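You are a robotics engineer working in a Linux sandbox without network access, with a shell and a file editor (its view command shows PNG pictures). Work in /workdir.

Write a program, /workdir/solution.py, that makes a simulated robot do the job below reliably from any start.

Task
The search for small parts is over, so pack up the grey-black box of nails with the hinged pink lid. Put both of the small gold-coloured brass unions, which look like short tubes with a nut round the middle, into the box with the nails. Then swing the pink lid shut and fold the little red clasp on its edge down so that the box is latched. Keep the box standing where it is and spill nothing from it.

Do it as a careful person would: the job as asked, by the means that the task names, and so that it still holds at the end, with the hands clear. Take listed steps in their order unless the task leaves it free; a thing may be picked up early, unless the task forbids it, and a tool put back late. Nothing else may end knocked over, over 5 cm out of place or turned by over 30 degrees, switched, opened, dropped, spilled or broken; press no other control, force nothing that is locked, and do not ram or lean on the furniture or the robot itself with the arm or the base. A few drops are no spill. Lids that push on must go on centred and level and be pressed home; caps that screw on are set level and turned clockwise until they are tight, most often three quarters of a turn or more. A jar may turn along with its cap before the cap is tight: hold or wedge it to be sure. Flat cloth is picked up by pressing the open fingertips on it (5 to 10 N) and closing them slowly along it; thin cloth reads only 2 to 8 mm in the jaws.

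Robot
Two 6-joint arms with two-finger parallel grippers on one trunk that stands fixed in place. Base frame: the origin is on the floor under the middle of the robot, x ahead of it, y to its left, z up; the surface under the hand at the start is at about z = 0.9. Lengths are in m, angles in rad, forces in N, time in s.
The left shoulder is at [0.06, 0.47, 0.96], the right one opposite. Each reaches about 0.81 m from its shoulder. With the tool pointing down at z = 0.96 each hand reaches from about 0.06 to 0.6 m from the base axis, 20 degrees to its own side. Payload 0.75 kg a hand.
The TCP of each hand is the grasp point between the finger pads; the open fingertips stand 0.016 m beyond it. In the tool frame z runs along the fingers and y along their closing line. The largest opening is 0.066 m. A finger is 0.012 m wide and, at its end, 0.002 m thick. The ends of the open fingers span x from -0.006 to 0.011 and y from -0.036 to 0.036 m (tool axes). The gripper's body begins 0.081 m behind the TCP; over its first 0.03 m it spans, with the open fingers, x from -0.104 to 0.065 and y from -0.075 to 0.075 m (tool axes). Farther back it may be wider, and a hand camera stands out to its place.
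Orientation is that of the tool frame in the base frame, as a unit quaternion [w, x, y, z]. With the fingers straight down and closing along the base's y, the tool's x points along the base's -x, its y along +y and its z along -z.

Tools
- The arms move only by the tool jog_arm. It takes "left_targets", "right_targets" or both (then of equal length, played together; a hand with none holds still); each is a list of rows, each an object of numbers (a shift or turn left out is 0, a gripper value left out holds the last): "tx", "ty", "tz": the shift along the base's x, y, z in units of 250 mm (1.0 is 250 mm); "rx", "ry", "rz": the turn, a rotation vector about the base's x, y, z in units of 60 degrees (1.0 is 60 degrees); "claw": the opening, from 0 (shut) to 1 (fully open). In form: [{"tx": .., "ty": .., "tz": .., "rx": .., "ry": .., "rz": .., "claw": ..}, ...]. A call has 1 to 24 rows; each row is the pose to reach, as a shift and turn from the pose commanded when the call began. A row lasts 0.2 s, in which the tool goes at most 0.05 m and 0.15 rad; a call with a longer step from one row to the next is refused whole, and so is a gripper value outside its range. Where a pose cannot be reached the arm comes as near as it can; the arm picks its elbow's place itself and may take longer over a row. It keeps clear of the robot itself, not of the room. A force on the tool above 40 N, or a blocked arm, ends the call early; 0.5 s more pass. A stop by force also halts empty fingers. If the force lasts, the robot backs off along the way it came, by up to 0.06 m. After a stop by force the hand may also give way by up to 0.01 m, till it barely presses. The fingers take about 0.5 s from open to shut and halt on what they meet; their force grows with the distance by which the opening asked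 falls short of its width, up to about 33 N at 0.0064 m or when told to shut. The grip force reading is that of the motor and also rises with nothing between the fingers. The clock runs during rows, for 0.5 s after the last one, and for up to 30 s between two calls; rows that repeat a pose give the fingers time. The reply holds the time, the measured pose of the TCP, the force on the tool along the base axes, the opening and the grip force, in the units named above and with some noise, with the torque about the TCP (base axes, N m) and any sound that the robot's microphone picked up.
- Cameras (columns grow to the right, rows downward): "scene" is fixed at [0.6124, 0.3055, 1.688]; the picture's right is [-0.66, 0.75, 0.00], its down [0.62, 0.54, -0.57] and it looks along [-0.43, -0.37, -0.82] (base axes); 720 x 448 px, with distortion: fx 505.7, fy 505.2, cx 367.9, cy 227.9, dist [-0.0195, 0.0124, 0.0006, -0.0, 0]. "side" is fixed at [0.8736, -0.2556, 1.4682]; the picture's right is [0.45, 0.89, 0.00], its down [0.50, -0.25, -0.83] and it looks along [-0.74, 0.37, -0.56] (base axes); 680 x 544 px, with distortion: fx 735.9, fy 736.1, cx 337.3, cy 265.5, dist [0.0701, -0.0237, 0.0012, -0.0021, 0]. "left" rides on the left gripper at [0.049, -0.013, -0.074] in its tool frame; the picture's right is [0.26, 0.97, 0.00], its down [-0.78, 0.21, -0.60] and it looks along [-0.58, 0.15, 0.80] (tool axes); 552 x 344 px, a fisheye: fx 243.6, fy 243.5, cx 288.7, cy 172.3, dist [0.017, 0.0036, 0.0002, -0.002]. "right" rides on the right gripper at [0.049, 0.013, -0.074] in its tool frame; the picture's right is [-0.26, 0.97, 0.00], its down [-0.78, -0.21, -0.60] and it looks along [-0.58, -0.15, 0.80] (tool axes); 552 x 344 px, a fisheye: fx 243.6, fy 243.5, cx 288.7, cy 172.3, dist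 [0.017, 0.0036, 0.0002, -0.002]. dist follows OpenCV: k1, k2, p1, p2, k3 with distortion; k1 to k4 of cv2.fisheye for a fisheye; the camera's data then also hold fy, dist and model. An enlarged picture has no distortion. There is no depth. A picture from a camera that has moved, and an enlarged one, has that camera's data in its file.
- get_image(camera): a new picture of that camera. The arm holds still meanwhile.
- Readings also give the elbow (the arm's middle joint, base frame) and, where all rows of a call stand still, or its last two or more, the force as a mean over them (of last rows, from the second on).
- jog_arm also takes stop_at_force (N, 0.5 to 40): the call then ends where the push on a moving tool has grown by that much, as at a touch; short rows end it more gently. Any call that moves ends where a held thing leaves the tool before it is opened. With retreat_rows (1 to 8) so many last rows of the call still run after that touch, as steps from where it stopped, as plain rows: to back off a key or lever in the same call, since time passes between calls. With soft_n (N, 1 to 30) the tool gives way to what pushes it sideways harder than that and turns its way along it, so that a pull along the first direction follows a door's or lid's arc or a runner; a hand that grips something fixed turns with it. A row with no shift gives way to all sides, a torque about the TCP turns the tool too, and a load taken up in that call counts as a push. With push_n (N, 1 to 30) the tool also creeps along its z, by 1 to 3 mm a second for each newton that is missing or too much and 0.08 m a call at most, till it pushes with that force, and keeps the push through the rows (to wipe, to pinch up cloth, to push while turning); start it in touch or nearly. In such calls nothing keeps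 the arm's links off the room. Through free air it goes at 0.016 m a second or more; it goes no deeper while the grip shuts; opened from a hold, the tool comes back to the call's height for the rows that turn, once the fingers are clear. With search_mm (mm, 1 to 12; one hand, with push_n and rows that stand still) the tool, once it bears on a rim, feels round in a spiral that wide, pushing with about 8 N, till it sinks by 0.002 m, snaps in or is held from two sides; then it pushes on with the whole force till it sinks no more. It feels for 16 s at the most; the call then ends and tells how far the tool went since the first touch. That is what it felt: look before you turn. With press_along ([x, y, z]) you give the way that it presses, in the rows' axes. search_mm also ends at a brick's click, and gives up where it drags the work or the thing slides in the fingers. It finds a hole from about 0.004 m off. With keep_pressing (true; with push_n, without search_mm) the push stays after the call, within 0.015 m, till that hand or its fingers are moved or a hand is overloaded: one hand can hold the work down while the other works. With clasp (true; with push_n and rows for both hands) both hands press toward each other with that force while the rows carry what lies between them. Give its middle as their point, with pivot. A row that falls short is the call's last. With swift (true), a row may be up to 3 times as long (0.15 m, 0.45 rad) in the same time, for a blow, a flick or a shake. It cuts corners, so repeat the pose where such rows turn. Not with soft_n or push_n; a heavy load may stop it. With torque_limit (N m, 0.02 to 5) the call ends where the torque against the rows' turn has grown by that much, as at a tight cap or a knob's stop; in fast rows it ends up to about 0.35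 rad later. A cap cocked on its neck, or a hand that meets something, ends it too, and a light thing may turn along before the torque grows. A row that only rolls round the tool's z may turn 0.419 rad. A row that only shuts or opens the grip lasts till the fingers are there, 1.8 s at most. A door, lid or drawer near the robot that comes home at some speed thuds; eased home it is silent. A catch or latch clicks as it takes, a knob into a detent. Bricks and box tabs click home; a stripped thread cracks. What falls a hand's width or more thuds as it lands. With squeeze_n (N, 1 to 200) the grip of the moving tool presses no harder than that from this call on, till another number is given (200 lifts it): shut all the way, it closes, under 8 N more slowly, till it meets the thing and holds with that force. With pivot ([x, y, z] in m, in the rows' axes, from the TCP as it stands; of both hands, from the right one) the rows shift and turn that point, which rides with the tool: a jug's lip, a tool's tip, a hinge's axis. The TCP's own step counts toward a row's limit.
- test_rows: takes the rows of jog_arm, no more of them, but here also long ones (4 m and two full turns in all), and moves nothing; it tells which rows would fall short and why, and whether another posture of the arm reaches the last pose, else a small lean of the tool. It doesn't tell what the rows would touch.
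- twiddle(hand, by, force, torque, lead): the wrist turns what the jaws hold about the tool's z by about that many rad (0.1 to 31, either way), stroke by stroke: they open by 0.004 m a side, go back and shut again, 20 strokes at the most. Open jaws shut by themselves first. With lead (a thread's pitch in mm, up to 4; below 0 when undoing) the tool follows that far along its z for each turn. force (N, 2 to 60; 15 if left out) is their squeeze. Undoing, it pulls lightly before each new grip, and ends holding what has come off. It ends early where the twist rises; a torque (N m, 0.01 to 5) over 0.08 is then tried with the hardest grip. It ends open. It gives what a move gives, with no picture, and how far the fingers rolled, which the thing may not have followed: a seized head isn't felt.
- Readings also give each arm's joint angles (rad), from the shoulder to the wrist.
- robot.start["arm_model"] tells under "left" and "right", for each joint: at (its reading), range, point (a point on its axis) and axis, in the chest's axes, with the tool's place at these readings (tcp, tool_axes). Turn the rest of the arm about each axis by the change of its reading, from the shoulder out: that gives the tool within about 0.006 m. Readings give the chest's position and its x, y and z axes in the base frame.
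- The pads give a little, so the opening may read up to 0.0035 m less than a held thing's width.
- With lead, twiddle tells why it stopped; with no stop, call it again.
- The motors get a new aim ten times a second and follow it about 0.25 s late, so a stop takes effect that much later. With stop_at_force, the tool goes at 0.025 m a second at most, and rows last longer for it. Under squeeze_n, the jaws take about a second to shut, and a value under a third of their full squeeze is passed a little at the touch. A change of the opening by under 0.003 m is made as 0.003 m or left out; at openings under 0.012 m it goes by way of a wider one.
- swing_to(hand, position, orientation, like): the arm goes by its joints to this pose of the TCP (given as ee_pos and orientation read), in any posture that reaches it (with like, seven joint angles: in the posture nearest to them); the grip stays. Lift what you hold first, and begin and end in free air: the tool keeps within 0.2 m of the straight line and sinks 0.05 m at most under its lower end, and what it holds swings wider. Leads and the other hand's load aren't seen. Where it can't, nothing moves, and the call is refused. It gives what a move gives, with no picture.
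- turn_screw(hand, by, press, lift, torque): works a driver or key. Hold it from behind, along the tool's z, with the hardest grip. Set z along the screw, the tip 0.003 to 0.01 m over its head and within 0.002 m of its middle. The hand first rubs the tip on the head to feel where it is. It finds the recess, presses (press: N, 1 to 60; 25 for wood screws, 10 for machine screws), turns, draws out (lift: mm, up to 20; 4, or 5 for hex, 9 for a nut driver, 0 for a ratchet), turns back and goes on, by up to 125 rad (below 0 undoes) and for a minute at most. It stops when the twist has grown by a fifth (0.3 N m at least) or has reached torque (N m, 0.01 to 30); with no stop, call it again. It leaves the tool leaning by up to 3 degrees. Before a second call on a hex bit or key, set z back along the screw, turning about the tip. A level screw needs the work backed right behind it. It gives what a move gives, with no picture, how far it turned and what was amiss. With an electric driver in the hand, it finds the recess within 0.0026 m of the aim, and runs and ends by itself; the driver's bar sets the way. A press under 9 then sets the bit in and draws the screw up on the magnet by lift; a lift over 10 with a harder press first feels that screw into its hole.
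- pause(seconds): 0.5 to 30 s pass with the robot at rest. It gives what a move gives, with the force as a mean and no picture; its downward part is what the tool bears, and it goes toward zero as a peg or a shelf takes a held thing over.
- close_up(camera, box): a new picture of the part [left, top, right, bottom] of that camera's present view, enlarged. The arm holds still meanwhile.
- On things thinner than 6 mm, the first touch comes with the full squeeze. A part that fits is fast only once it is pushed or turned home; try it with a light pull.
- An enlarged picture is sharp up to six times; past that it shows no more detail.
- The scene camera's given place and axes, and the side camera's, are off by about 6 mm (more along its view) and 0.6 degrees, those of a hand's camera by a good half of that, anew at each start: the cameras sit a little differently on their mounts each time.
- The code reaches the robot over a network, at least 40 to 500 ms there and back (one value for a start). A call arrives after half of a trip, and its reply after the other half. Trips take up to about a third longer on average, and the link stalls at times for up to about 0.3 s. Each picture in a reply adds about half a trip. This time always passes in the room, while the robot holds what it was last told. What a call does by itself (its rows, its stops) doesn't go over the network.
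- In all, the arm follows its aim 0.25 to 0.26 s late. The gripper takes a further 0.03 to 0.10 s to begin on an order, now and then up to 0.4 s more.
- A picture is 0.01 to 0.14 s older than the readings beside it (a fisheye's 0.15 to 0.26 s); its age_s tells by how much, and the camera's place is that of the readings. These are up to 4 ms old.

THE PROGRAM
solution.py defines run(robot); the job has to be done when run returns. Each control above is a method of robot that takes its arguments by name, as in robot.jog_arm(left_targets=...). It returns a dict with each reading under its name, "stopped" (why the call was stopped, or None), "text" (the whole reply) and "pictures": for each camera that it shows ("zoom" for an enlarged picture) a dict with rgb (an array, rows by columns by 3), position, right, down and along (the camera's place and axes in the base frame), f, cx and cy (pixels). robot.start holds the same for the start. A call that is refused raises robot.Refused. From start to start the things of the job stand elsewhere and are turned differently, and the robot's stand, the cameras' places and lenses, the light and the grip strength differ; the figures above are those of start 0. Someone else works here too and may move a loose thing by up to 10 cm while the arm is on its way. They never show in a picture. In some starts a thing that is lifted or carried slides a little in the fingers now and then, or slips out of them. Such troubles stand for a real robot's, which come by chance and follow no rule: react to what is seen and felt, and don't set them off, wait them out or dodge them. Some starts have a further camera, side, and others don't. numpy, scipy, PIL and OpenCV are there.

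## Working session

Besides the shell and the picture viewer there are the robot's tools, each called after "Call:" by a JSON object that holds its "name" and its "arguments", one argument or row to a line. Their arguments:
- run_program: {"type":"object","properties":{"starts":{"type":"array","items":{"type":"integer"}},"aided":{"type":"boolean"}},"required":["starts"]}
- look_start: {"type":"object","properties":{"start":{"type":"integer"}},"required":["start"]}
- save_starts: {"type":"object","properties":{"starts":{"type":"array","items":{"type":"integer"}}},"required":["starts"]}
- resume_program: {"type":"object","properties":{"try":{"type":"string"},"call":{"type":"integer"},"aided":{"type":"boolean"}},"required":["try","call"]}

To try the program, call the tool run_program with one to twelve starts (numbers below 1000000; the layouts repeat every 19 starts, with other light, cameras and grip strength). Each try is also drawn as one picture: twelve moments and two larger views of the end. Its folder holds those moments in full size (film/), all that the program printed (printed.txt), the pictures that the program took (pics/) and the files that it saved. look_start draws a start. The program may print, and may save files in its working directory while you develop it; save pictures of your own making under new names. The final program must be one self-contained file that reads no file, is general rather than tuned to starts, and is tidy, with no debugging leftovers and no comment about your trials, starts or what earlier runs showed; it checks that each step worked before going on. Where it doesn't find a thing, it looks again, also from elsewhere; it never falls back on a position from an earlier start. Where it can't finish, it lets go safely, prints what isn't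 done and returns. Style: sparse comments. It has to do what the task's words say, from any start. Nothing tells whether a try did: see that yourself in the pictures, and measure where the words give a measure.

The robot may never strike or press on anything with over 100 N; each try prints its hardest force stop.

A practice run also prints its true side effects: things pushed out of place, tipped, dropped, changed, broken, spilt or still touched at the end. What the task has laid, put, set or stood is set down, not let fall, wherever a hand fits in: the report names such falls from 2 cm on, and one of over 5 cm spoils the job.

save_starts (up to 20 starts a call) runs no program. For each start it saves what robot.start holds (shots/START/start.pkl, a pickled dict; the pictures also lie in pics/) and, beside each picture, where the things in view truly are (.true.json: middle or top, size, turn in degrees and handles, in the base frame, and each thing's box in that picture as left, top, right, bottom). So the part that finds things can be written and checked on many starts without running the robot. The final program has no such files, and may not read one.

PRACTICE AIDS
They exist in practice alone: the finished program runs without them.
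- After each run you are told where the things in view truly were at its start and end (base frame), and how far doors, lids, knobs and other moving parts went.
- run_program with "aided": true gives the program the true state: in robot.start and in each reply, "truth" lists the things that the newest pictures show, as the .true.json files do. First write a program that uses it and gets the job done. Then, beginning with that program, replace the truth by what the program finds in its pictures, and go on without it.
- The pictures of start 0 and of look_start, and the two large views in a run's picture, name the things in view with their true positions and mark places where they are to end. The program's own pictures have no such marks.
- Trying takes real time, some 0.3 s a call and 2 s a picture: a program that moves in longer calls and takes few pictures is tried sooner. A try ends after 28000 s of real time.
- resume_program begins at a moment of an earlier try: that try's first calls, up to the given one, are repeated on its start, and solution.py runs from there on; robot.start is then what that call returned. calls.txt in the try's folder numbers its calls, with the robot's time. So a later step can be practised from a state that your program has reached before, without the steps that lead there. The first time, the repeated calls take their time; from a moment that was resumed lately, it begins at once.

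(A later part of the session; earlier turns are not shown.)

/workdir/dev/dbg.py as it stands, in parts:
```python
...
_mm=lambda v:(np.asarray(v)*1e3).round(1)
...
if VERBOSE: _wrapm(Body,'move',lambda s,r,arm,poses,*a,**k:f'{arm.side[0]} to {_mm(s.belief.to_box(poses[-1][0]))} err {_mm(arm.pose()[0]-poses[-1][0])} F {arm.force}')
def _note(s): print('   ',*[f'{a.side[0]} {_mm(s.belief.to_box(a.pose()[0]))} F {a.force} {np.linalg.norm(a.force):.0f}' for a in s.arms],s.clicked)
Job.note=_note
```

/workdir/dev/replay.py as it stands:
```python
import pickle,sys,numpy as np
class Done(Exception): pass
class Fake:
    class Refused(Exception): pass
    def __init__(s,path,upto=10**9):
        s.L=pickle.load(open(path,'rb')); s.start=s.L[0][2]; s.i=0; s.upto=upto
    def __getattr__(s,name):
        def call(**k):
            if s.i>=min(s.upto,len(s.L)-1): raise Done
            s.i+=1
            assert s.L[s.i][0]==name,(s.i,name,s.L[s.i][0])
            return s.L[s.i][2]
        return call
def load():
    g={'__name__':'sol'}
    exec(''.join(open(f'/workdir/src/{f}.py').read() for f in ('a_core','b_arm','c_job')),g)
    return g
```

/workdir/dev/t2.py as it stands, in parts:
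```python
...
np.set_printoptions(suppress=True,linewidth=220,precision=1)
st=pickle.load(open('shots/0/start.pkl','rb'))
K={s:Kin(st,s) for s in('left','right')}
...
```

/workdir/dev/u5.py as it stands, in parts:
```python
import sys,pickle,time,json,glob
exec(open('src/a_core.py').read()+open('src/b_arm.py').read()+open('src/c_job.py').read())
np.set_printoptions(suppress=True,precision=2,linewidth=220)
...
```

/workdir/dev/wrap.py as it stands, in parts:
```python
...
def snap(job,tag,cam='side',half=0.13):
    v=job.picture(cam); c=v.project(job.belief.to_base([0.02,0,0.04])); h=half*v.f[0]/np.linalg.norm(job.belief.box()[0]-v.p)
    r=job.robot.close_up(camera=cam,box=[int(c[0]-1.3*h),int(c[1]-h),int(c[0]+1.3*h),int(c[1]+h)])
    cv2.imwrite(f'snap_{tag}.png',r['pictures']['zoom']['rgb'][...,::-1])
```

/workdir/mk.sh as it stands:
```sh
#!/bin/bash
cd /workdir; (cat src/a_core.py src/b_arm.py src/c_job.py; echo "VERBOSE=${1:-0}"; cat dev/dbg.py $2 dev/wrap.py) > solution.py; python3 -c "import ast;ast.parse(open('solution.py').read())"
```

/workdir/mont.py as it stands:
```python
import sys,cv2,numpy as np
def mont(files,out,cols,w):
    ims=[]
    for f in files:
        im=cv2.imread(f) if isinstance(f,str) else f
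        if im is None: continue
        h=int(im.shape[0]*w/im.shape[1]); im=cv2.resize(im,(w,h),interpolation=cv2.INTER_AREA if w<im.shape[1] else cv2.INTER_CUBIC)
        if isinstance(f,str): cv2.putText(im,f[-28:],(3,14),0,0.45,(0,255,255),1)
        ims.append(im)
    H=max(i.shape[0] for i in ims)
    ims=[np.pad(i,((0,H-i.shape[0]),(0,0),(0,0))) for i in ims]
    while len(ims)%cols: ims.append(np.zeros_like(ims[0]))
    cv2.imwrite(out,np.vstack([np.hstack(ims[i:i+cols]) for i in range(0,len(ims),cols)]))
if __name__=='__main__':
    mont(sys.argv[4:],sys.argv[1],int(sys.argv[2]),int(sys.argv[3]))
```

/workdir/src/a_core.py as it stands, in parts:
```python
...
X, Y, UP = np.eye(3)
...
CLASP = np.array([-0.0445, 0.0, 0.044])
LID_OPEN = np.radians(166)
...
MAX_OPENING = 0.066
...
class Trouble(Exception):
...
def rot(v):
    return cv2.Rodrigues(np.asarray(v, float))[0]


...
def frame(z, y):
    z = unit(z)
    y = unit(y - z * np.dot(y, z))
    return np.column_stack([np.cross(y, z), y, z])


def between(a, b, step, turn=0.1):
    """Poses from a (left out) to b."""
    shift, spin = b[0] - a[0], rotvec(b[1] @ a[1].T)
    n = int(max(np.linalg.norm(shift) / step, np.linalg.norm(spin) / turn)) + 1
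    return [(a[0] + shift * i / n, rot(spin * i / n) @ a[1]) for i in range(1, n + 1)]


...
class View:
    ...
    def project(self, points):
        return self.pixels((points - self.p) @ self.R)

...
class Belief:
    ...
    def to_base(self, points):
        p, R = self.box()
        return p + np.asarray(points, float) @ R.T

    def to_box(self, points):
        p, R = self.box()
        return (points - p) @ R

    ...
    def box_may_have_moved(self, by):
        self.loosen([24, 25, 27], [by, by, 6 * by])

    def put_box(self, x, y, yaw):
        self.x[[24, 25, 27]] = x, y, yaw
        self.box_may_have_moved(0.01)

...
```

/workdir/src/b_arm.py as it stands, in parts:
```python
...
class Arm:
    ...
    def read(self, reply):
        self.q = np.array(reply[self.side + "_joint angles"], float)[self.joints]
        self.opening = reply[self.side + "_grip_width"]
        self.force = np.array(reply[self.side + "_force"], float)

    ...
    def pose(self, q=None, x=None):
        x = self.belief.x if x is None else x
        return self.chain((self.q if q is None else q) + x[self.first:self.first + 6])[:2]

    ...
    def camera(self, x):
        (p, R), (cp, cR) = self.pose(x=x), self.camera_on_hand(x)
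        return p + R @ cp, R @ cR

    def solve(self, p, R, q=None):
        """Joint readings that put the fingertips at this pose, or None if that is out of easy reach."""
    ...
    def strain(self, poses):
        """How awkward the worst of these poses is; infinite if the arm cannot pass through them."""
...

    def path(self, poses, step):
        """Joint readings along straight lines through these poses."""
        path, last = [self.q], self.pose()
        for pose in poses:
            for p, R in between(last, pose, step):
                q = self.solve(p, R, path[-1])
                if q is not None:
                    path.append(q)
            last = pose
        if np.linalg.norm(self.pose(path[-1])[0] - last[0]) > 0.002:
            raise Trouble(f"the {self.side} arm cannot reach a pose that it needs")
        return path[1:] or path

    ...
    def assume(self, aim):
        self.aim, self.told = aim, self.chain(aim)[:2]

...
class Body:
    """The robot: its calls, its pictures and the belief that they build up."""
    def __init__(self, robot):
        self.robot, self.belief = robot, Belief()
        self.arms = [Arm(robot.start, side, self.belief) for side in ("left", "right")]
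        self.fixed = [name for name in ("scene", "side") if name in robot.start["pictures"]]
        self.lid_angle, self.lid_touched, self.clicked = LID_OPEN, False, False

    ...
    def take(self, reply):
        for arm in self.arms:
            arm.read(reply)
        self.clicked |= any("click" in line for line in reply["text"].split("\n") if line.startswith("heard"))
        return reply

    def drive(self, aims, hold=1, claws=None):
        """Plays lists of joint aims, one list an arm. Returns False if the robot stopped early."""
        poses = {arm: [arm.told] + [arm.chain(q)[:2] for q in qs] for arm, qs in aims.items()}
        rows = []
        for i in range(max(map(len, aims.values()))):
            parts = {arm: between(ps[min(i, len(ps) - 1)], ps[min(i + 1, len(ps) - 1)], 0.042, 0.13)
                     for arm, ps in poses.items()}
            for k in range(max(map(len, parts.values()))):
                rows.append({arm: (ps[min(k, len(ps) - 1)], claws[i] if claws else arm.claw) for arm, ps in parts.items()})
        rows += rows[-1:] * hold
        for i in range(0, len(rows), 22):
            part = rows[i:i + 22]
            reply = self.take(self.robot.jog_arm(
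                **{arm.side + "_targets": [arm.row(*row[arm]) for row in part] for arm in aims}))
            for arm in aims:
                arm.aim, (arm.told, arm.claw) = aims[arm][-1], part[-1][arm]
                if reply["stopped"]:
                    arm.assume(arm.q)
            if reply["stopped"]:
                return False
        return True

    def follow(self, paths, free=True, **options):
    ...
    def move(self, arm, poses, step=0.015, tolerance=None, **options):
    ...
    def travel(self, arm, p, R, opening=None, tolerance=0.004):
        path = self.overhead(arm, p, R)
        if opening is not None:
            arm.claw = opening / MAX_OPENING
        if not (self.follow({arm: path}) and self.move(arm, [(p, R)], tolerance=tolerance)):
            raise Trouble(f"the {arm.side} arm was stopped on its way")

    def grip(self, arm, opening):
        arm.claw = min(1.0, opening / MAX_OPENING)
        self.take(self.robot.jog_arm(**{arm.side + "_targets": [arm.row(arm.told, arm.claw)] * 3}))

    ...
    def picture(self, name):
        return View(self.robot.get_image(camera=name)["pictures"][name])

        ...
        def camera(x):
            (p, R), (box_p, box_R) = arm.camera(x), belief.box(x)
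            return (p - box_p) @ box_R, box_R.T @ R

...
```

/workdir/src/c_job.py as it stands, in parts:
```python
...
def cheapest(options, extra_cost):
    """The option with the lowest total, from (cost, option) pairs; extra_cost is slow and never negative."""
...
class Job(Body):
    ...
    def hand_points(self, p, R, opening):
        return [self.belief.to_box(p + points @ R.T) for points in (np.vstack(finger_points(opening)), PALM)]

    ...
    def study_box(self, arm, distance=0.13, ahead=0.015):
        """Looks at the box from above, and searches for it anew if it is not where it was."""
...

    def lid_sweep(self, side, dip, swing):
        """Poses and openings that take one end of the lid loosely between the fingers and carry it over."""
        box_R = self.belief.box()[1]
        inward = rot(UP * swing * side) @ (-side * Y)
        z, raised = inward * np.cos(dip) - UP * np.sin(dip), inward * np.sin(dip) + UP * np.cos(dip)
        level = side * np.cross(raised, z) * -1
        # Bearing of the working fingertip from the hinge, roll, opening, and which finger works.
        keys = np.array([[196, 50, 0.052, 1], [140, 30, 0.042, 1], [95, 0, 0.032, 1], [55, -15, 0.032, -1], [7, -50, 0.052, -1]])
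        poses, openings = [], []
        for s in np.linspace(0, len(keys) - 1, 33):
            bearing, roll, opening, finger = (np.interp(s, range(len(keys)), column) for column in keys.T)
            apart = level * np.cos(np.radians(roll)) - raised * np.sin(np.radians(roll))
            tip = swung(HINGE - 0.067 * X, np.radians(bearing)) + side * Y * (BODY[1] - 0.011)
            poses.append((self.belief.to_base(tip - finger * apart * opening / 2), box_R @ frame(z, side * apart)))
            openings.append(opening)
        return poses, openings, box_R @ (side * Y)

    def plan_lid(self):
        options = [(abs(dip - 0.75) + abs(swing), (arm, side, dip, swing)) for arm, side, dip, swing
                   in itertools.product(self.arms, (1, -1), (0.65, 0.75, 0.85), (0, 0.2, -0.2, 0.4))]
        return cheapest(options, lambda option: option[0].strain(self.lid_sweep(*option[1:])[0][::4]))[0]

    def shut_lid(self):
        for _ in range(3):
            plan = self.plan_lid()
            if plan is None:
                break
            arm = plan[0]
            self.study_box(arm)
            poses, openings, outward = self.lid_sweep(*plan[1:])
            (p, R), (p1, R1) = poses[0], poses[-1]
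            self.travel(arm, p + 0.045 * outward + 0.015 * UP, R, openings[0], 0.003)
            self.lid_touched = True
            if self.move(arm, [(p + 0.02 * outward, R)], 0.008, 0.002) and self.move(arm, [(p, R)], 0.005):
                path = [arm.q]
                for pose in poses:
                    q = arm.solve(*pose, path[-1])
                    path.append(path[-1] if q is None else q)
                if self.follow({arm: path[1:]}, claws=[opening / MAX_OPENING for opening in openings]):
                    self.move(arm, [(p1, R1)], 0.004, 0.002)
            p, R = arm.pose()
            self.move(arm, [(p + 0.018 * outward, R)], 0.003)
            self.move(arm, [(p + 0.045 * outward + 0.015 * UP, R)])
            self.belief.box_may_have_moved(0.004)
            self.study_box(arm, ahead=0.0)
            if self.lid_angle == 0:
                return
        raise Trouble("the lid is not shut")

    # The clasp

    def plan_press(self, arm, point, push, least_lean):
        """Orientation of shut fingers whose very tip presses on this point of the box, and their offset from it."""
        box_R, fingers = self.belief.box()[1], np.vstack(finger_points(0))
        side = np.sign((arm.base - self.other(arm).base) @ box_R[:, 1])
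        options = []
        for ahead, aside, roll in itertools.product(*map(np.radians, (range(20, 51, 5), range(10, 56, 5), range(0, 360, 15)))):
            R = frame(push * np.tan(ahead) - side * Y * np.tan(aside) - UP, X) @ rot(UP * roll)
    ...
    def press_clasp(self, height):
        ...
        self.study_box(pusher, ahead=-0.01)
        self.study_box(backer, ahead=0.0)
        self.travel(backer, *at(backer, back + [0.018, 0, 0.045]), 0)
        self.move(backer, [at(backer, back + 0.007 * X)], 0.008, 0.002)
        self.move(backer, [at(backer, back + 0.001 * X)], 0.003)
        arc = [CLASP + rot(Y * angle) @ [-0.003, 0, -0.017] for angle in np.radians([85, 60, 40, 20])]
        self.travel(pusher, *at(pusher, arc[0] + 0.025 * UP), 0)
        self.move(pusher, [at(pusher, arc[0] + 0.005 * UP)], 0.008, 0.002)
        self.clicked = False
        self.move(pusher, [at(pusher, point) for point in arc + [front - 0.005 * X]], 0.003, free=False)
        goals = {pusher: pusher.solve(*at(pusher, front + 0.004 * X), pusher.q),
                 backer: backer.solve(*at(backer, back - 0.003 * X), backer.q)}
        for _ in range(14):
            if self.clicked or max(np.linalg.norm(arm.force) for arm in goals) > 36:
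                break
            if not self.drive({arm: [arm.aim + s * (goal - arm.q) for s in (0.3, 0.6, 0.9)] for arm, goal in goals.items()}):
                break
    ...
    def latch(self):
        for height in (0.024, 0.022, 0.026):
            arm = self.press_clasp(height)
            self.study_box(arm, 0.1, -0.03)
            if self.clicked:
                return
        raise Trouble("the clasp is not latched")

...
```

View /workdir/v/a.png

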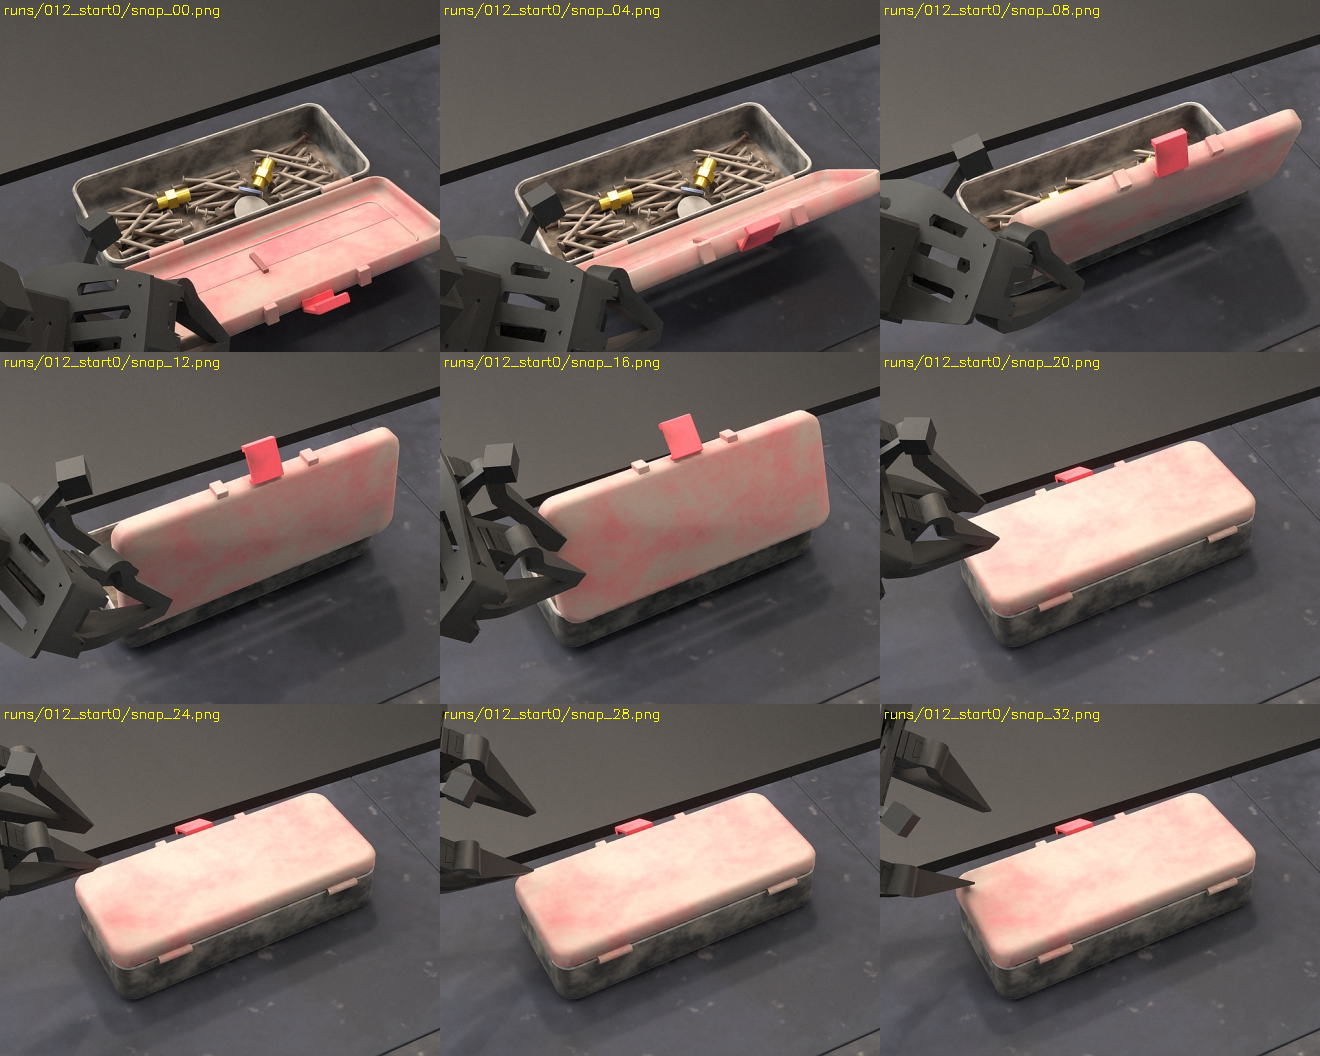

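```bash
cd /workdir && cat dev/u5.py | head -50; python3 - <<'E'
s=open('src/c_job.py').read()
s=s.replace("level = side * np.cross(raised, z) * -1","level = side * np.cross(raised, z)")
s=s.replace("def lid_sweep(self, side, dip, swing):","def lid_sweep(self, side, dip, swing, flip):")
s=s.replace("box_R @ frame(z, side * apart)))","box_R @ frame(z, flip * apart)))")
open('src/c_job.py','w').write(s)
E
cat > /tmp/t.py <<'E'
import sys; sys.path.insert(0,'dev')
from replay import *
globals().update(load())
np.set_printoptions(suppress=True,linewidth=200,precision=2)
class R_: start=pickle.load(open('shots/0/start.pkl','rb'))
j=Job(R_)
for box in ((0.359,-0.03),(0.359,-0.08),(0.408,-0.08)):
    j.belief.put_box(*box,0); print(box)
    for arm,side in ((j.arms[0],1),(j.arms[1],-1)):
        for flip in (1,-1):
            for dip in (0.55,0.65,0.75,0.85):
                row=[]
                for swing in (-0.4,-0.2,0,0.2,0.4):
                    poses,op,_=j.lid_sweep(side,dip,swing,flip)
                    low=min(j.hand_points(p,R,o)[1][:,2].min() for (p,R),o in zip(poses,op))
                    row.append((round(arm.strain(poses[::4]),2),round(low*1e3)))
                if any(r[0]<np.inf for r in row): print(arm.side,flip,dip,'camz',poses[16][1][2,0].round(1),[(float(a),b) for a,b in row])
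E
python3 /tmp/t.py
```

```text
import sys,pickle,time,json,glob
exec(open('src/a_core.py').read()+open('src/b_arm.py').read()+open('src/c_job.py').read())
np.set_printoptions(suppress=True,precision=2,linewidth=220)
done=set()
for s in range(19):
    st=pickle.load(open(f'shots/{s}/start.pkl','rb')); th={}
    for f in glob.glob(f'shots/{s}/pics/*.true.json'):
        for t in json.load(open(f))['things']: th[(t['name'],tuple(t['centre']))]=t
    b=[np.array(c) for n,c in th if n=='nail box'][0]
    class F: start=st
    J=Job(F); J.belief.put_box(b[0],b[1],0)
    for (n,c),t in th.items():
        if n!='brass union': continue
        t0=time.time(); sp=Spot(np.array(c),rot(UP*np.radians(t['yaw']))@X,0); pl=J.plan_grasp(sp); v=J.viewpoint(J.nearest_arm(sp.middle),sp.middle,0.11)
        if pl is None: print(s,c,'NONE'); continue
        arm,R,op=pl; h,l=J.grasp_poses(sp,R); arm.q=arm.solve(*h); arm.opening=0.012; w=J.plan_drop(arm)
        print(s,c[:2],arm.side[0],'tilt',np.degrees(np.arccos(-R[2,2])).round(),'lean',R[2,1].round(2),'along',abs(R[:,1]@sp.axis).round(2),'op',round(op,3),arm.solve(*l),'drop',w and (len(w),float(np.degrees(np.arccos(-w[-1][1][2,2])).round()),float(np.degrees(np.linalg.norm(rotvec(w[-1][1]@R.T))).round())),w and arm.solve(*w[-1])[2].round(2),v is not None,round(time.time()-t0,1))
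    key=tuple(b.round(2))
    if key in done: continue
    done.add(key); p=J.plan_lid(); print('  box',key,'lid',p[0].side,p[1:]); P=J.lid_sweep(*p[1:])[0]; print('   ',[p[0].solve(*P[i]) for i in(0,16,32)])
    for arm in J.arms:
        for d in(0.18,0.13): v=J.viewpoint(arm,J.belief.to_base([0.015,0,0.03]),d,Y); print('    view',arm.side,d,v[0],v[1][:,2],v[1][:,1],arm.solve(*v))
    J.lid_angle=0
    for arm in J.arms:
        for pt,push,ll in(([-0.0476,0,0.024],X,0.25),([0.0446,0,0.024],-X,0.08)):
            o,c=J.plan_press(arm,np.array(pt),push,ll)
            print('    press',arm.side,push[0],round(c,2),*(() if o is None else ('z',o[0][:,2],'x',o[0][:,0],'lead',o[1]*1e3,arm.solve(J.belief.to_base(pt)-o[1],o[0]))))
(0.359, -0.03)
left 1 0.55 camz -0.9 [(0.28, 17), (0.27, 17), (0.27, 17), (0.43, 17), (inf, 17)]
left 1 0.65 camz -0.8 [(0.27, 28), (0.26, 28), (0.25, 28), (0.43, 28), (inf, 28)]
left 1 0.75 camz -0.7 [(0.25, 39), (0.24, 39), (0.23, 39), (0.33, 39), (0.67, 39)]
left 1 0.85 camz -0.7 [(0.24, 49), (0.23, 49), (0.21, 49), (0.19, 49), (0.4, 49)]
left -1 0.55 camz 0.9 [(0.22, 3), (0.22, 3), (0.22, 3), (0.22, 3), (0.62, 3)]
left -1 0.65 camz 0.8 [(0.22, 15), (0.23, 15), (0.23, 15), (0.24, 15), (inf, 15)]
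left -1 0.75 camz 0.7 [(0.23, 26), (0.24, 26), (0.25, 26), (0.27, 26), (inf, 26)]
left -1 0.85 camz 0.7 [(0.24, 38), (0.25, 38), (0.27, 38), (inf, 38), (inf, 38)]
right 1 0.55 camz 0.9 [(0.21, 3), (0.21, 3), (0.21, 3), (0.21, 3), (0.38, 3)]
right 1 0.65 camz 0.8 [(0.21, 15), (0.22, 15), (0.22, 15), (0.23, 15), (0.48, 15)]
right 1 0.75 camz 0.7 [(0.22, 26), (0.23, 26), (0.24, 26), (0.25, 26), (0.47, 26)]
right 1 0.85 camz 0.7 [(0.23, 38), (0.24, 38), (0.25, 38), (0.27, 38), (inf, 38)]
right -1 0.55 camz -0.9 [(inf, 17), (0.28, 17), (0.28, 17), (0.28, 17), (inf, 17)]
right -1 0.65 camz -0.8 [(0.28, 28), (0.27, 28), (0.26, 28), (0.26, 28), (0.69, 28)]
right -1 0.75 camz -0.7 [(0.27, 39), (0.26, 39), (0.25, 39), (0.23, 39), (0.59, 39)]
right -1 0.85 camz -0.7 [(0.26, 49), (0.24, 49), (0.23, 49), (0.21, 49), (0.39, 49)]
(0.359, -0.08)
left 1 0.55 camz -0.9 [(0.4, 17), (0.26, 17), (0.26, 17), (0.56, 17), (inf, 17)]
left 1 0.65 camz -0.8 [(0.61, 28), (0.25, 28), (0.24, 28), (0.52, 28), (inf, 28)]
left 1 0.75 camz -0.7 [(0.87, 39), (0.23, 39), (0.22, 39), (0.36, 39), (0.64, 39)]
left 1 0.85 camz -0.7 [(1.18, 49), (0.3, 49), (0.2, 49), (0.17, 49), (0.34, 49)]
left -1 0.55 camz 0.9 [(0.3, 3), (0.23, 3), (0.23, 3), (0.32, 3), (inf, 3)]
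left -1 0.65 camz 0.8 [(0.51, 15), (0.24, 15), (0.25, 15), (0.36, 15), (inf, 15)]
left -1 0.75 camz 0.7 [(0.75, 26), (0.25, 26), (0.27, 26), (0.28, 26), (inf, 26)]
left -1 0.85 camz 0.7 [(1.04, 38), (0.27, 38), (0.28, 38), (inf, 38), (inf, 38)]
right 1 0.55 camz 0.9 [(0.2, 3), (0.2, 3), (0.2, 3), (0.2, 3), (0.2, 3)]
right 1 0.65 camz 0.8 [(0.2, 15), (0.21, 15), (0.21, 15), (0.22, 15), (0.28, 15)]
right 1 0.75 camz 0.7 [(0.21, 26), (0.22, 26), (0.23, 26), (0.24, 26), (0.31, 26)]
right 1 0.85 camz 0.7 [(0.22, 38), (0.23, 38), (0.24, 38), (0.26, 38), (0.28, 38)]
right -1 0.65 camz -0.8 [(inf, 28), (0.28, 28), (0.27, 28), (0.26, 28), (0.49, 28)]
right -1 0.75 camz -0.7 [(0.28, 39), (0.27, 39), (0.26, 39), (0.24, 39), (0.44, 39)]
right -1 0.85 camz -0.7 [(0.27, 49), (0.25, 49), (0.24, 49), (0.22, 49), (0.31, 49)]
(0.408, -0.08)
left 1 0.55 camz -0.9 [(inf, 17), (0.71, 17), (0.26, 17), (0.39, 17), (inf, 17)]
left 1 0.65 camz -0.8 [(inf, 28), (1.03, 28), (0.24, 28), (0.33, 28), (0.73, 28)]
left 1 0.75 camz -0.7 [(inf, 39), (1.46, 39), (0.46, 39), (0.2, 39), (0.49, 39)]
left 1 0.85 camz -0.7 [(inf, 49), (inf, 49), (0.96, 49), (0.33, 49), (0.2, 49)]
left -1 0.55 camz 0.9 [(inf, 3), (0.59, 3), (0.24, 3), (0.24, 3), (0.64, 3)]
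left -1 0.65 camz 0.8 [(inf, 15), (0.9, 15), (0.26, 15), (0.27, 15), (inf, 15)]
left -1 0.75 camz 0.7 [(inf, 26), (1.29, 26), (0.4, 26), (inf, 26), (inf, 26)]
right 1 0.55 camz 0.9 [(0.21, 3), (0.21, 3), (0.21, 3), (0.21, 3), (0.21, 3)]
right 1 0.65 camz 0.8 [(0.21, 15), (0.22, 15), (0.22, 15), (0.23, 15), (0.23, 15)]
right 1 0.75 camz 0.7 [(0.22, 26), (0.22, 26), (0.23, 26), (0.24, 26), (0.26, 26)]
right 1 0.85 camz 0.7 [(0.22, 38), (0.23, 38), (0.25, 38), (0.26, 38), (0.28, 38)]
right -1 0.55 camz -0.9 [(inf, 17), (inf, 17), (0.28, 17), (0.28, 17), (0.3, 17)]
right -1 0.65 camz -0.8 [(0.28, 28), (0.28, 28), (0.27, 28), (0.26, 28), (0.34, 28)]
right -1 0.75 camz -0.7 [(0.27, 39), (0.27, 39), (0.26, 39), (0.24, 39), (0.3, 39)]
right -1 0.85 camz -0.7 [(0.27, 49), (0.25, 49), (0.24, 49), (0.22, 49), (0.2, 49)]
```

```bash
cd /workdir && python3 - <<'E'
s=open('src/c_job.py').read()
a=s.index("    def plan_lid(self):"); b=s.index("    # The clasp")
s=s[:a]+'''    def plan_lid(self):
        options = [(abs(dip - 0.75) + abs(swing), (arm, side, dip, swing, flip)) for arm, side, dip, swing, flip
                   in itertools.product(self.arms, (1, -1), (0.65, 0.75, 0.85), (0, 0.2, -0.2, 0.4), (1, -1))]

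        def extra_cost(option):
            poses = self.lid_sweep(*option[1:])[0][::4]
            lowest = min(self.hand_points(p, R, 0)[1][:, 2].min() for p, R in poses)
            return option[0].strain(poses) + 20 * max(0, 0.04 - lowest)

        return cheapest(options, extra_cost)[0]

    def swing_lid(self, arm, poses, openings, outward):
        p, R = poses[0]
        self.travel(arm, p + 0.045 * outward + 0.015 * UP, R, openings[0], 0.003)
        self.lid_touched, self.heard = True, ""
        going = self.move(arm, [(p + 0.02 * outward, R)], 0.008, 0.002) and self.move(arm, [(p, R)], 0.005)
        for part in (slice(1, 17), slice(17, 27), slice(27, None)):
            # A thud means that the lid has got away and is down already.
            if going and "thud" not in self.heard:
                going = self.follow({arm: arm.path(poses[part], 1, 1)}, claws=openings[part])
        p, R = arm.pose()
        if p[2] > poses[-1][0][2] + 0.005:
            self.move(arm, [(p + 0.012 * UP, R), (p + 0.045 * outward + 0.02 * UP, R)])
        else:
            p = poses[-1][0]
            self.move(arm, [(p + 0.016 * outward - 0.002 * UP, R)], 0.002)
            self.move(arm, [(p + 0.045 * outward + 0.015 * UP, R)])

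    def shut_lid(self):
        for _ in range(3):
            plan = self.plan_lid()
            if plan is None:
                break
            self.study_box(plan[0])
            self.swing_lid(plan[0], *self.lid_sweep(*plan[1:]))
            self.belief.box_may_have_moved(0.004)
            self.study_box(plan[0], ahead=0.0)
            if self.lid_angle == 0:
                return
        raise Trouble("the lid is not shut")

'''+s[b:]
s=s.replace("self.clicked = False",'self.heard = ""').replace("self.clicked",'"click" in self.heard')
open('src/c_job.py','w').write(s)
s=open('src/b_arm.py').read()
s=s.replace("self.lid_angle, self.lid_touched, self.clicked = LID_OPEN, False, False",'self.lid_angle, self.lid_touched, self.heard = LID_OPEN, False, ""')
s=s.replace('''self.clicked |= any("click" in line for line in reply["text"].split("\\n") if line.startswith("heard"))''','''self.heard += "".join(line for line in reply["text"].split("\\n") if line.startswith("heard"))''')
s=s.replace("def path(self, poses, step):","def path(self, poses, step, turn=0.1):").replace("for p, R in between(last, pose, step):","for p, R in between(last, pose, step, turn):")
s=s.replace("claws[i] if claws else arm.claw","claws[i] / MAX_OPENING if claws else arm.claw")
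open('src/b_arm.py','w').write(s)
s=open('dev/dbg.py').read().replace("s.clicked","s.heard")
open('dev/dbg.py','w').write(s)
E
cat > dev/e7.py <<'E'
STATE='/workdir/runs/011_start0/state_shut_lid_55.pkl'
_of=Body.follow
def _fo(s,paths,free=True,**k):
    r=_of(s,paths,free,**k)
    if s.lid_touched and s.lid_angle and len(s.robot.log)<90: snap(s,len(s.robot.log))
    return r
Body.follow=_fo
Job.press_clasp=lambda s,h:(_ for _ in ()).throw(SystemExit)
def stage(s):
    print(s.plan_lid()[1:])
    s.shut_lid(); s.latch()
E
./mk.sh 1 dev/e7.py
```

```text
(no output)
```

Call:
{"name": "resume_program", "arguments": {
  "try": "011_start0",
  "call": 55
}}

```text
start 0: the program ran to its end; ended at 144 s after 39 calls; force stops 0; side effects: blue disc tipped; picture: runs/013_start0/film.png
truly, at the start (base frame, m): brass union middle [0.422, 0.201, 0.906], turned 118.0 degrees; nail box middle [0.359, -0.03, 0.917], turned -90.0 degrees; brass union middle [0.323, -0.183, 0.906], turned 96.0 degrees; nail box lid middle [0.454, -0.03, 0.935], turned to 166.0 degrees (shut 0.0, open 166.0); nail box clasp middle [0.507, -0.03, 0.953], turned to 60.0 degrees (shut 0.0, open 60.0); rusty nail middle [0.339, 0.034, 0.914], turned -65.0 degrees; rusty nail middle [0.343, 0.025, 0.917], turned -128.0 degrees; rusty nail middle [0.328, 0.032, 0.906], turned -88.0 degrees; rusty nail middle [0.359, 0.033, 0.916], turned 45.0 degrees; rusty nail middle [0.338, 0.03, 0.909], turned -124.0 degrees; rusty nail middle [0.352, 0.029, 0.913], turned 120.0 degrees; rusty nail middle [0.349, 0.029, 0.91], turned 67.0 degrees; rusty nail middle [0.339, 0.03, 0.906], turned 93.0 degrees; rusty nail middle [0.348, 0.027, 0.906], turned -85.0 degrees; rusty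 nail middle [0.366, 0.027, 0.913], turned -77.0 degrees; rusty nail middle [0.358, 0.029, 0.909], turned -106.0 degrees
truly, at the end (base frame, m): nail box middle [0.359, -0.033, 0.917], turned -91.0 degrees; nail box lid middle [0.36, -0.033, 0.946], turned to -0.0 degrees (shut 0.0, open 166.0); nail box clasp middle [0.304, -0.032, 0.942], turned to 59.9 degrees (shut 0.0, open 60.0); vice jaw middle [0.234, -0.65, 0.97], slid to 0.0 (shut 0.0, open 0.08); vice screw bar middle [0.16, -0.65, 0.946], turned to 0.0 degrees (shut 0.0, open 200.0); teal wash tub middle [0.62, 0.05, 0.935], turned -90.0 degrees; counting scale tare button middle [0.584, -0.205, 0.919], slid to -0.0 (shut 0.0, open 0.002); steel parts dish middle [0.65, -0.37, 0.921], turned -90.0 degrees; counting scale middle [0.67, -0.15, 0.909], turned -90.0 degrees; sponge middle [0.65, -0.55, 0.916]
truly, parts that move: nail box lid turns from 0 (shut) to 166 (open) degrees: 166 at the start, -0 to 166 on the way, -0 at the end; nail box clasp turns from 0 (shut) to 60 (open) degrees: 60 at the start, 59.9 to 60 on the way, 59.9 at the end; vice jaw slides from 0 (shut) to 80 (open) mm: 0 at the start, 0 to 0 on the way, 0 at the end; vice screw bar turns from 0 (shut) to 200 (open) degrees: 0 at the start, 0 to 0 on the way, 0 at the end; counting scale tare button slides from 0 (shut) to 2 (open) mm: -0 at the start, -0 to -0 on the way, -0 at the end
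(1, 0.75, 0, 1)
[57] move l to [-14.3  46.5 147.8] err [-0.4 -0.  -2. ] F [ 10.2 -14.1   7. ]
[58] look l creep 0.5 True [(67, 68, 0.1), (126, 139, 0.9)] box [358.3 -32.5 900. ] -0.2
[61] move l to [ 93.7 122.9  46.1] err [-0.4  0.2 -0. ] F [-12.    7.9   0.9]
[67] move l to [93.7 97.9 31.1] err [-0.3 -0.4 -1.2] F [ 2.  -1.1 -8.3]
[70] move l to [93.7 77.9 31.1] err [0.  0.2 1.7] F [-14.5  10.8   0.6]
   >> 80 ['heard: thud']
[82] move l to [-3.8 93.9 55.7] err [ 2.8 -1.5  1.5] F [ 11.7 -12.9  -2.4]
[85] move l to [ -3.8 122.9  72.7] err [ 2.3 -1.3  2.5] F [ 12.3 -11.8  -2.6]
[90] move l to [-22.8  38.1 152.2] err [-0.2  0.9 -0.4] F [ 13.8 -23.2  11. ]
[91] look l creep 0.5 False [(65, 68, 0.0), (55, 135, 3.7)] box [358.3 -32.6 900. ] -0.2
[93] move l to [-33.7  56.2 170.5] err [ 0.2 -0.5 -1.1] F [ 0.9 -2.7 -1.2]
[94] look l creep 0.4 True [(63, 68, 0.1), (135, 147, 0.7)] box [355.9 -35.1 900.1] -1.4
```

```bash
cd /workdir && ls runs/013_start0/; python3 mont.py v/a.png 4 330 runs/013_start0/snap_*.png runs/013_start0/pics/*left.png
```

```text
calls.txt
film
film.png
log.pkl
pics
printed.txt
snap_63.png
snap_66.png
snap_69.png
snap_72.png
snap_75.png
snap_78.png
snap_81.png
snap_84.png
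snap_88.png
solution.py
state_latch_94.pkl
state_shut_lid_55.pkl
```

View /workdir/v/a.png

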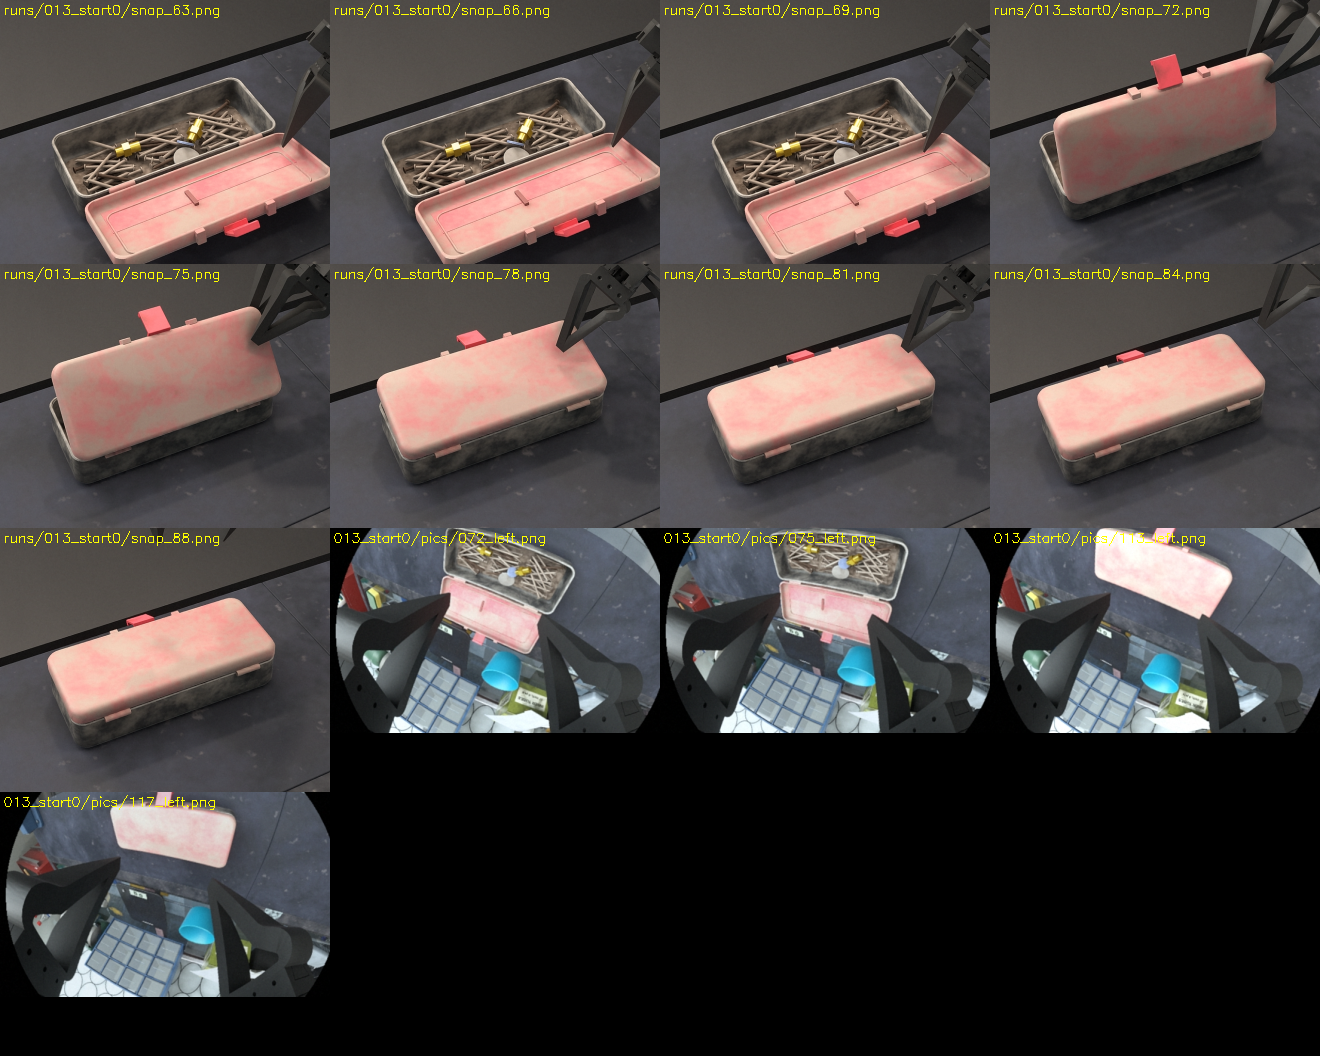

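```bash
cd /workdir && cat > dev/e8.py <<'E'
STATE='/workdir/runs/013_start0/state_latch_94.pkl'
def hsnap(s,arm,tag,pt=(-0.045,0,0.032),half=0.035):
    v=s.picture(arm.side); v.p,v.R=arm.camera(s.belief.x); P=s.belief.to_base(pt); c=v.project(P); h=half*v.f[0]/np.linalg.norm(P-v.p)
    r=s.robot.close_up(camera=arm.side,box=[max(0,int(c[0]-1.3*h)),max(0,int(c[1]-h)),int(c[0]+1.3*h),int(c[1]+h)])
    cv2.imwrite(f'snap_{tag}.png',r['pictures']['zoom']['rgb'][...,::-1])
def stage(s):
    L,Rr=s.arms
    s.study_box(Rr,0.13,-0.02)
    bR=s.belief.box()[1]
    Rv=bR@frame([0.25,0.55,-0.8],-X+0.3*Y)
    for y in (1,-1):
        Rv=bR@frame([0.1,0.45,-0.8],y*X); print(Rv[:,0],Rr.strain([(s.belief.to_base([-0.075,-0.1,0.045]),Rv)]))
        if Rv[1,0]<0: break
    s.travel(Rr,s.belief.to_base([-0.075,-0.1,0.045]),Rv,0.066)
    hsnap(s,Rr,'00')
    a=np.radians(27); u=np.array([np.cos(a),0,np.sin(a)]); z=np.array([np.sin(a),0,-np.cos(a)])
    R=bR@frame(z,u)
    if R[1,0]<0: R=bR@frame(z,-u)
    at=lambda c,o:(s.belief.to_base(np.array(c)+u*o/2),R)
    print(L.solve(*at([-0.05,0,0.024],0.05)))
    arc = [CLASP + rot(Y * angle) @ [-0.003, 0, -0.019] for angle in np.radians([85, 60, 40, 20])]
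    s.travel(L,*at(arc[0]+0.025*UP,0.06),0.06)
    s.move(L,[at(arc[0]+0.005*UP,0.06)],0.008,0.002)
    s.move(L,[at(c,0.06) for c in arc],0.003); hsnap(s,Rr,'01')
    s.grip(L,0.056)
    s.move(L,[at([-0.053,0,0.0225],0.056)],0.003); hsnap(s,Rr,'02')
    def rep(t):
        r=[l for l in s.robot.log if l[0]=='jog_arm'][-1][2]; p,R_=L.pose()
        print(t,'op',L.opening,'grip',r['left_finger_force'],'F',L.force,'C',_mm(s.belief.to_box(p)-u*L.opening/2),'T',_mm(s.belief.to_box(p)+u*L.opening/2),s.heard)
    s.heard=''; rep('a')
    p,R_=L.told; L.claw
    for i,(dz,o) in enumerate(((0.006,0.056),(0.004,0.052),(0.0,0.048),(0.003,0.044),(0.003,0.0),(0.003,0))):
        p=p-UP*dz; L.claw=o/MAX_OPENING
        s.take(s.robot.jog_arm(left_targets=[L.row((p,R_),L.claw)]*4)); L.told=(p,R_); rep(i); hsnap(s,Rr,f'1{i}')
        if 'click' in s.heard: break
    s.grip(L,0.066); L.assume(L.q); p,R_=L.pose(); s.move(L,[(p+[-0.005,0,0.02],R_),(p+[-0.005,0,0.07],R_)]); hsnap(s,Rr,'20')
E
./mk.sh 1 dev/e8.py
```

```text
(no output)
```

Call:
{"name": "resume_program", "arguments": {
  "try": "013_start0",
  "call": 94
}}

```text
start 0: the program crashed; ended at 166 s after 9 calls; force stops 1, the hardest at 40 N; side effects: blue disc tipped; picture: runs/014_start0/film.png
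truly, at the start (base frame, m): brass union middle [0.422, 0.201, 0.906], turned 118.0 degrees; nail box middle [0.359, -0.03, 0.917], turned -90.0 degrees; brass union middle [0.323, -0.183, 0.906], turned 96.0 degrees; nail box lid middle [0.454, -0.03, 0.935], turned to 166.0 degrees (shut 0.0, open 166.0); nail box clasp middle [0.507, -0.03, 0.953], turned to 60.0 degrees (shut 0.0, open 60.0); rusty nail middle [0.339, 0.034, 0.914], turned -65.0 degrees; rusty nail middle [0.343, 0.025, 0.917], turned -128.0 degrees; rusty nail middle [0.328, 0.032, 0.906], turned -88.0 degrees; rusty nail middle [0.359, 0.033, 0.916], turned 45.0 degrees; rusty nail middle [0.338, 0.03, 0.909], turned -124.0 degrees; rusty nail middle [0.352, 0.029, 0.913], turned 120.0 degrees; rusty nail middle [0.349, 0.029, 0.91], turned 67.0 degrees; rusty nail middle [0.339, 0.03, 0.906], turned 93.0 degrees; rusty nail middle [0.348, 0.027, 0.906], turned -85.0 degrees; rusty nail middle [0.366, 0.027, 0.913], turned -77.0 degrees; rusty nail middle [0.358, 0.029, 0.909], turned -106.0 degrees
truly, at the end (base frame, m): brass union middle [0.36, 0.001, 0.919], turned 129.0 degrees; nail box middle [0.36, -0.033, 0.917], turned -91.0 degrees; brass union middle [0.35, -0.068, 0.917], turned 82.0 degrees; nail box lid middle [0.361, -0.033, 0.946], turned to -0.0 degrees (shut 0.0, open 166.0); nail box clasp middle [0.305, -0.032, 0.942], turned to 59.9 degrees (shut 0.0, open 60.0); rusty nail middle [0.332, -0.095, 0.906], turned -87.0 degrees; rusty nail middle [0.342, -0.096, 0.906], turned 91.0 degrees; rusty nail middle [0.343, -0.098, 0.909], turned -121.0 degrees; rusty nail middle [0.355, -0.1, 0.912], turned 123.0 degrees; rusty nail middle [0.336, -0.079, 0.912], turned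 -130.0 degrees; rusty nail middle [0.347, -0.088, 0.906], turned -82.0 degrees; rusty nail middle [0.352, -0.093, 0.906], turned -85.0 degrees; rusty nail middle [0.356, -0.088, 0.909], turned 66.0 degrees; rusty nail middle [0.364, -0.095, 0.913], turned -73.0 degrees; rusty nail middle [0.362, -0.095, 0.906], turned 94.0 degrees; rusty nail middle [0.362, -0.094, 0.909], turned -106.0 degrees
truly, parts that move: nail box lid turns from 0 (shut) to 166 (open) degrees: 166 at the start, -0 to 166 on the way, -0 at the end; nail box clasp turns from 0 (shut) to 60 (open) degrees: 60 at the start, 59.9 to 60 on the way, 59.9 at the end; vice jaw slides from 0 (shut) to 80 (open) mm: 0 at the start, 0 to 0 on the way, 0 at the end; vice screw bar turns from 0 (shut) to 200 (open) degrees: 0 at the start, 0 to 0 on the way, 0 at the end
[97] move r to [-31.6 -19.4 158. ] err [ 0.7 -0.3 -4.5] F [12.6 22.7 10.3]
[98] look r creep 0.7 True [(68, 68, 0.1), (112, 117, 1.6)] box [354.7 -36.6 899.9] -1.5
[0.0233 0.8713 0.4903] 0.22777386313491946
[-0.0233 -0.8713 -0.4903] 0.08329625860256491
[100] move r to [ -75. -100.   45.] err [-3.3 -0.8 -0.4] F [1.7 0.  7.2]
[ 1.2277  0.6816  0.9811 -0.4357  1.3594 -0.2528]
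   >> 103 ['stops so far: 1, the hardest at 40 N', 'stopped in row 20 (left hand): the force on the tool passed its limit at 40 N (the readings are from after the stop) (hand on the other arm); the commanded pose is now the measured one']
Traceback (most recent call last):
  File "solution.py", line 1115, in run
    stage(job)
    ~~~~~^^^^^
  File "solution.py", line 1070, in stage
    s.travel(L,*at(arc[0]+0.025*UP,0.06),0.06)
    ~~~~~~~~^^^^^^^^^^^^^^^^^^^^^^^^^^^^^^^^^^
  File "solution.py", line 565, in travel
    raise Trouble(f"the {arm.side} arm was stopped on its way")
<run_path>.Trouble: the left arm was stopped on its way
```

```bash
cd /workdir && sed -i 's/\[-0.075,-0.1,0.045\]/[-0.06,-0.15,0.025]/g; s/frame(\[0.1,0.45,-0.8\],y\*X)/frame([0.0,0.55,-0.8],y*X)/' dev/e8.py && ./mk.sh 1 dev/e8.py
```

```text
(no output)
```

Call:
{"name": "resume_program", "arguments": {
  "try": "013_start0",
  "call": 94
}}

```text
start 0: the program ran to its end; ended at 192 s after 36 calls; force stops 0; side effects: blue disc tipped; picture: runs/015_start0/film.png
truly, at the start (base frame, m): brass union middle [0.422, 0.201, 0.906], turned 118.0 degrees; nail box middle [0.359, -0.03, 0.917], turned -90.0 degrees; brass union middle [0.323, -0.183, 0.906], turned 96.0 degrees; nail box lid middle [0.454, -0.03, 0.935], turned to 166.0 degrees (shut 0.0, open 166.0); nail box clasp middle [0.507, -0.03, 0.953], turned to 60.0 degrees (shut 0.0, open 60.0); rusty nail middle [0.339, 0.034, 0.914], turned -65.0 degrees; rusty nail middle [0.343, 0.025, 0.917], turned -128.0 degrees; rusty nail middle [0.328, 0.032, 0.906], turned -88.0 degrees; rusty nail middle [0.359, 0.033, 0.916], turned 45.0 degrees; rusty nail middle [0.338, 0.03, 0.909], turned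 -124.0 degrees; rusty nail middle [0.352, 0.029, 0.913], turned 120.0 degrees; rusty nail middle [0.349, 0.029, 0.91], turned 67.0 degrees; rusty nail middle [0.339, 0.03, 0.906], turned 93.0 degrees; rusty nail middle [0.348, 0.027, 0.906], turned -85.0 degrees; rusty nail middle [0.366, 0.027, 0.913], turned -77.0 degrees; rusty nail middle [0.358, 0.029, 0.909], turned -106.0 degrees
truly, at the end (base frame, m): nail box middle [0.363, -0.033, 0.917], turned -92.0 degrees; nail box lid middle [0.364, -0.033, 0.946], turned to -0.0 degrees (shut 0.0, open 166.0); nail box clasp middle [0.316, -0.032, 0.933], turned to -0.0 degrees (shut 0.0, open 60.0); rusty nail middle [0.359, -0.036, 0.911], turned -81.0 degrees; counting scale tare button middle [0.584, -0.205, 0.919], slid to -0.0 (shut 0.0, open 0.002); teal wash tub middle [0.62, 0.05, 0.935], turned -90.0 degrees; counting scale middle [0.67, -0.15, 0.909], turned -90.0 degrees; wheel bearing box middle [0.615, -0.18, 0.72], turned -93.0 degrees; steel parts dish middle [0.65, -0.37, 0.921], turned -90.0 degrees
truly, parts that move: nail box lid turns from 0 (shut) to 166 (open) degrees: 166 at the start, -0 to 166 on the way, -0 at the end; nail box clasp turns from 0 (shut) to 60 (open) degrees: 60 at the start, -0 to 60 on the way, -0 at the end; vice jaw slides from 0 (shut) to 80 (open) mm: 0 at the start, 0 to 0 on the way, 0 at the end; vice screw bar turns from 0 (shut) to 200 (open) degrees: 0 at the start, 0 to 0 on the way, 0 at the end; counting scale tare button slides from 0 (shut) to 2 (open) mm: -0 at the start, -0 to -0 on the way, -0 at the end
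[97] move r to [-31.6 -19.4 158. ] err [ 0.7 -0.3 -4.5] F [13.4 20.9  9.6]
[98] look r creep 0.8 True [(68, 68, 0.1), (111, 117, 1.7)] box [354.6 -36.6 899.9] -1.5
[0.0216 0.8238 0.5665] 0.1736913292445845
[-0.0216 -0.8238 -0.5665] 0.13668466269985008
[101] move r to [ -60. -150.   25.] err [-1.8 -1.9 -1.3] F [-0.4 -2.7  5. ]
[ 1.2278  0.6821  0.9802 -0.4357  1.3602 -0.2526]
[106] move l to [-37.   0.  84.] err [0.3 0.  0.1] F [ -0.5   4.4 -10.3]
[107] move l to [-37.   0.  64.] err [-0.2 -0.2 -0.6] F [  9.9 -28.5   5.5]
[108] move l to [-27.1   0.   40.8] err [-0.4  1.3  0.3] F [-8.  20.5 -1.1]
[111] grip 0.056 -> 0.056 at [-26.1   0.5  41.3] [328.6 -35.5 941.2]
[112] move l to [-28.1   0.   35.2] err [-1.1  0.1  0.5] F [ 2.4 -4.5  6.1]
a op 0.056 grip 0.0 F [ 2.4 -4.5  6.1] C [-54.1   0.1  23. ] T [-4.2  0.1 48.4] 
0 op 0.0563 grip 2.1 F [  5.2 -18.9  15.2] C [-52.7  -1.   21.3] T [-2.6 -1.  46.8] 
1 op 0.0533 grip 2.2 F [ 1.2 -6.  15. ] C [-49.9  -1.7  23.3] T [-2.4 -1.7 47.5] 
2 op 0.0508 grip 8.1 F [  4.7 -14.4  17. ] C [-47.3  -1.6  24.1] T [-2.1 -1.6 47.2] 
   >> 124 ['heard: click']
3 op 0.0472 grip 9.4 F [  6.4 -17.4  18.3] C [-45.1  -1.4  25.4] T [-3.  -1.4 46.9] heard: click
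[127] grip 0.066 -> 0.0661 at [-25.8  -0.8  32.9] [328.9 -36.8 932.8]
[128] move l to [-30.8  -1.  102.9] err [ -5.6  -0.8 -23.4] F [-8.6 28.  -8.9]
```

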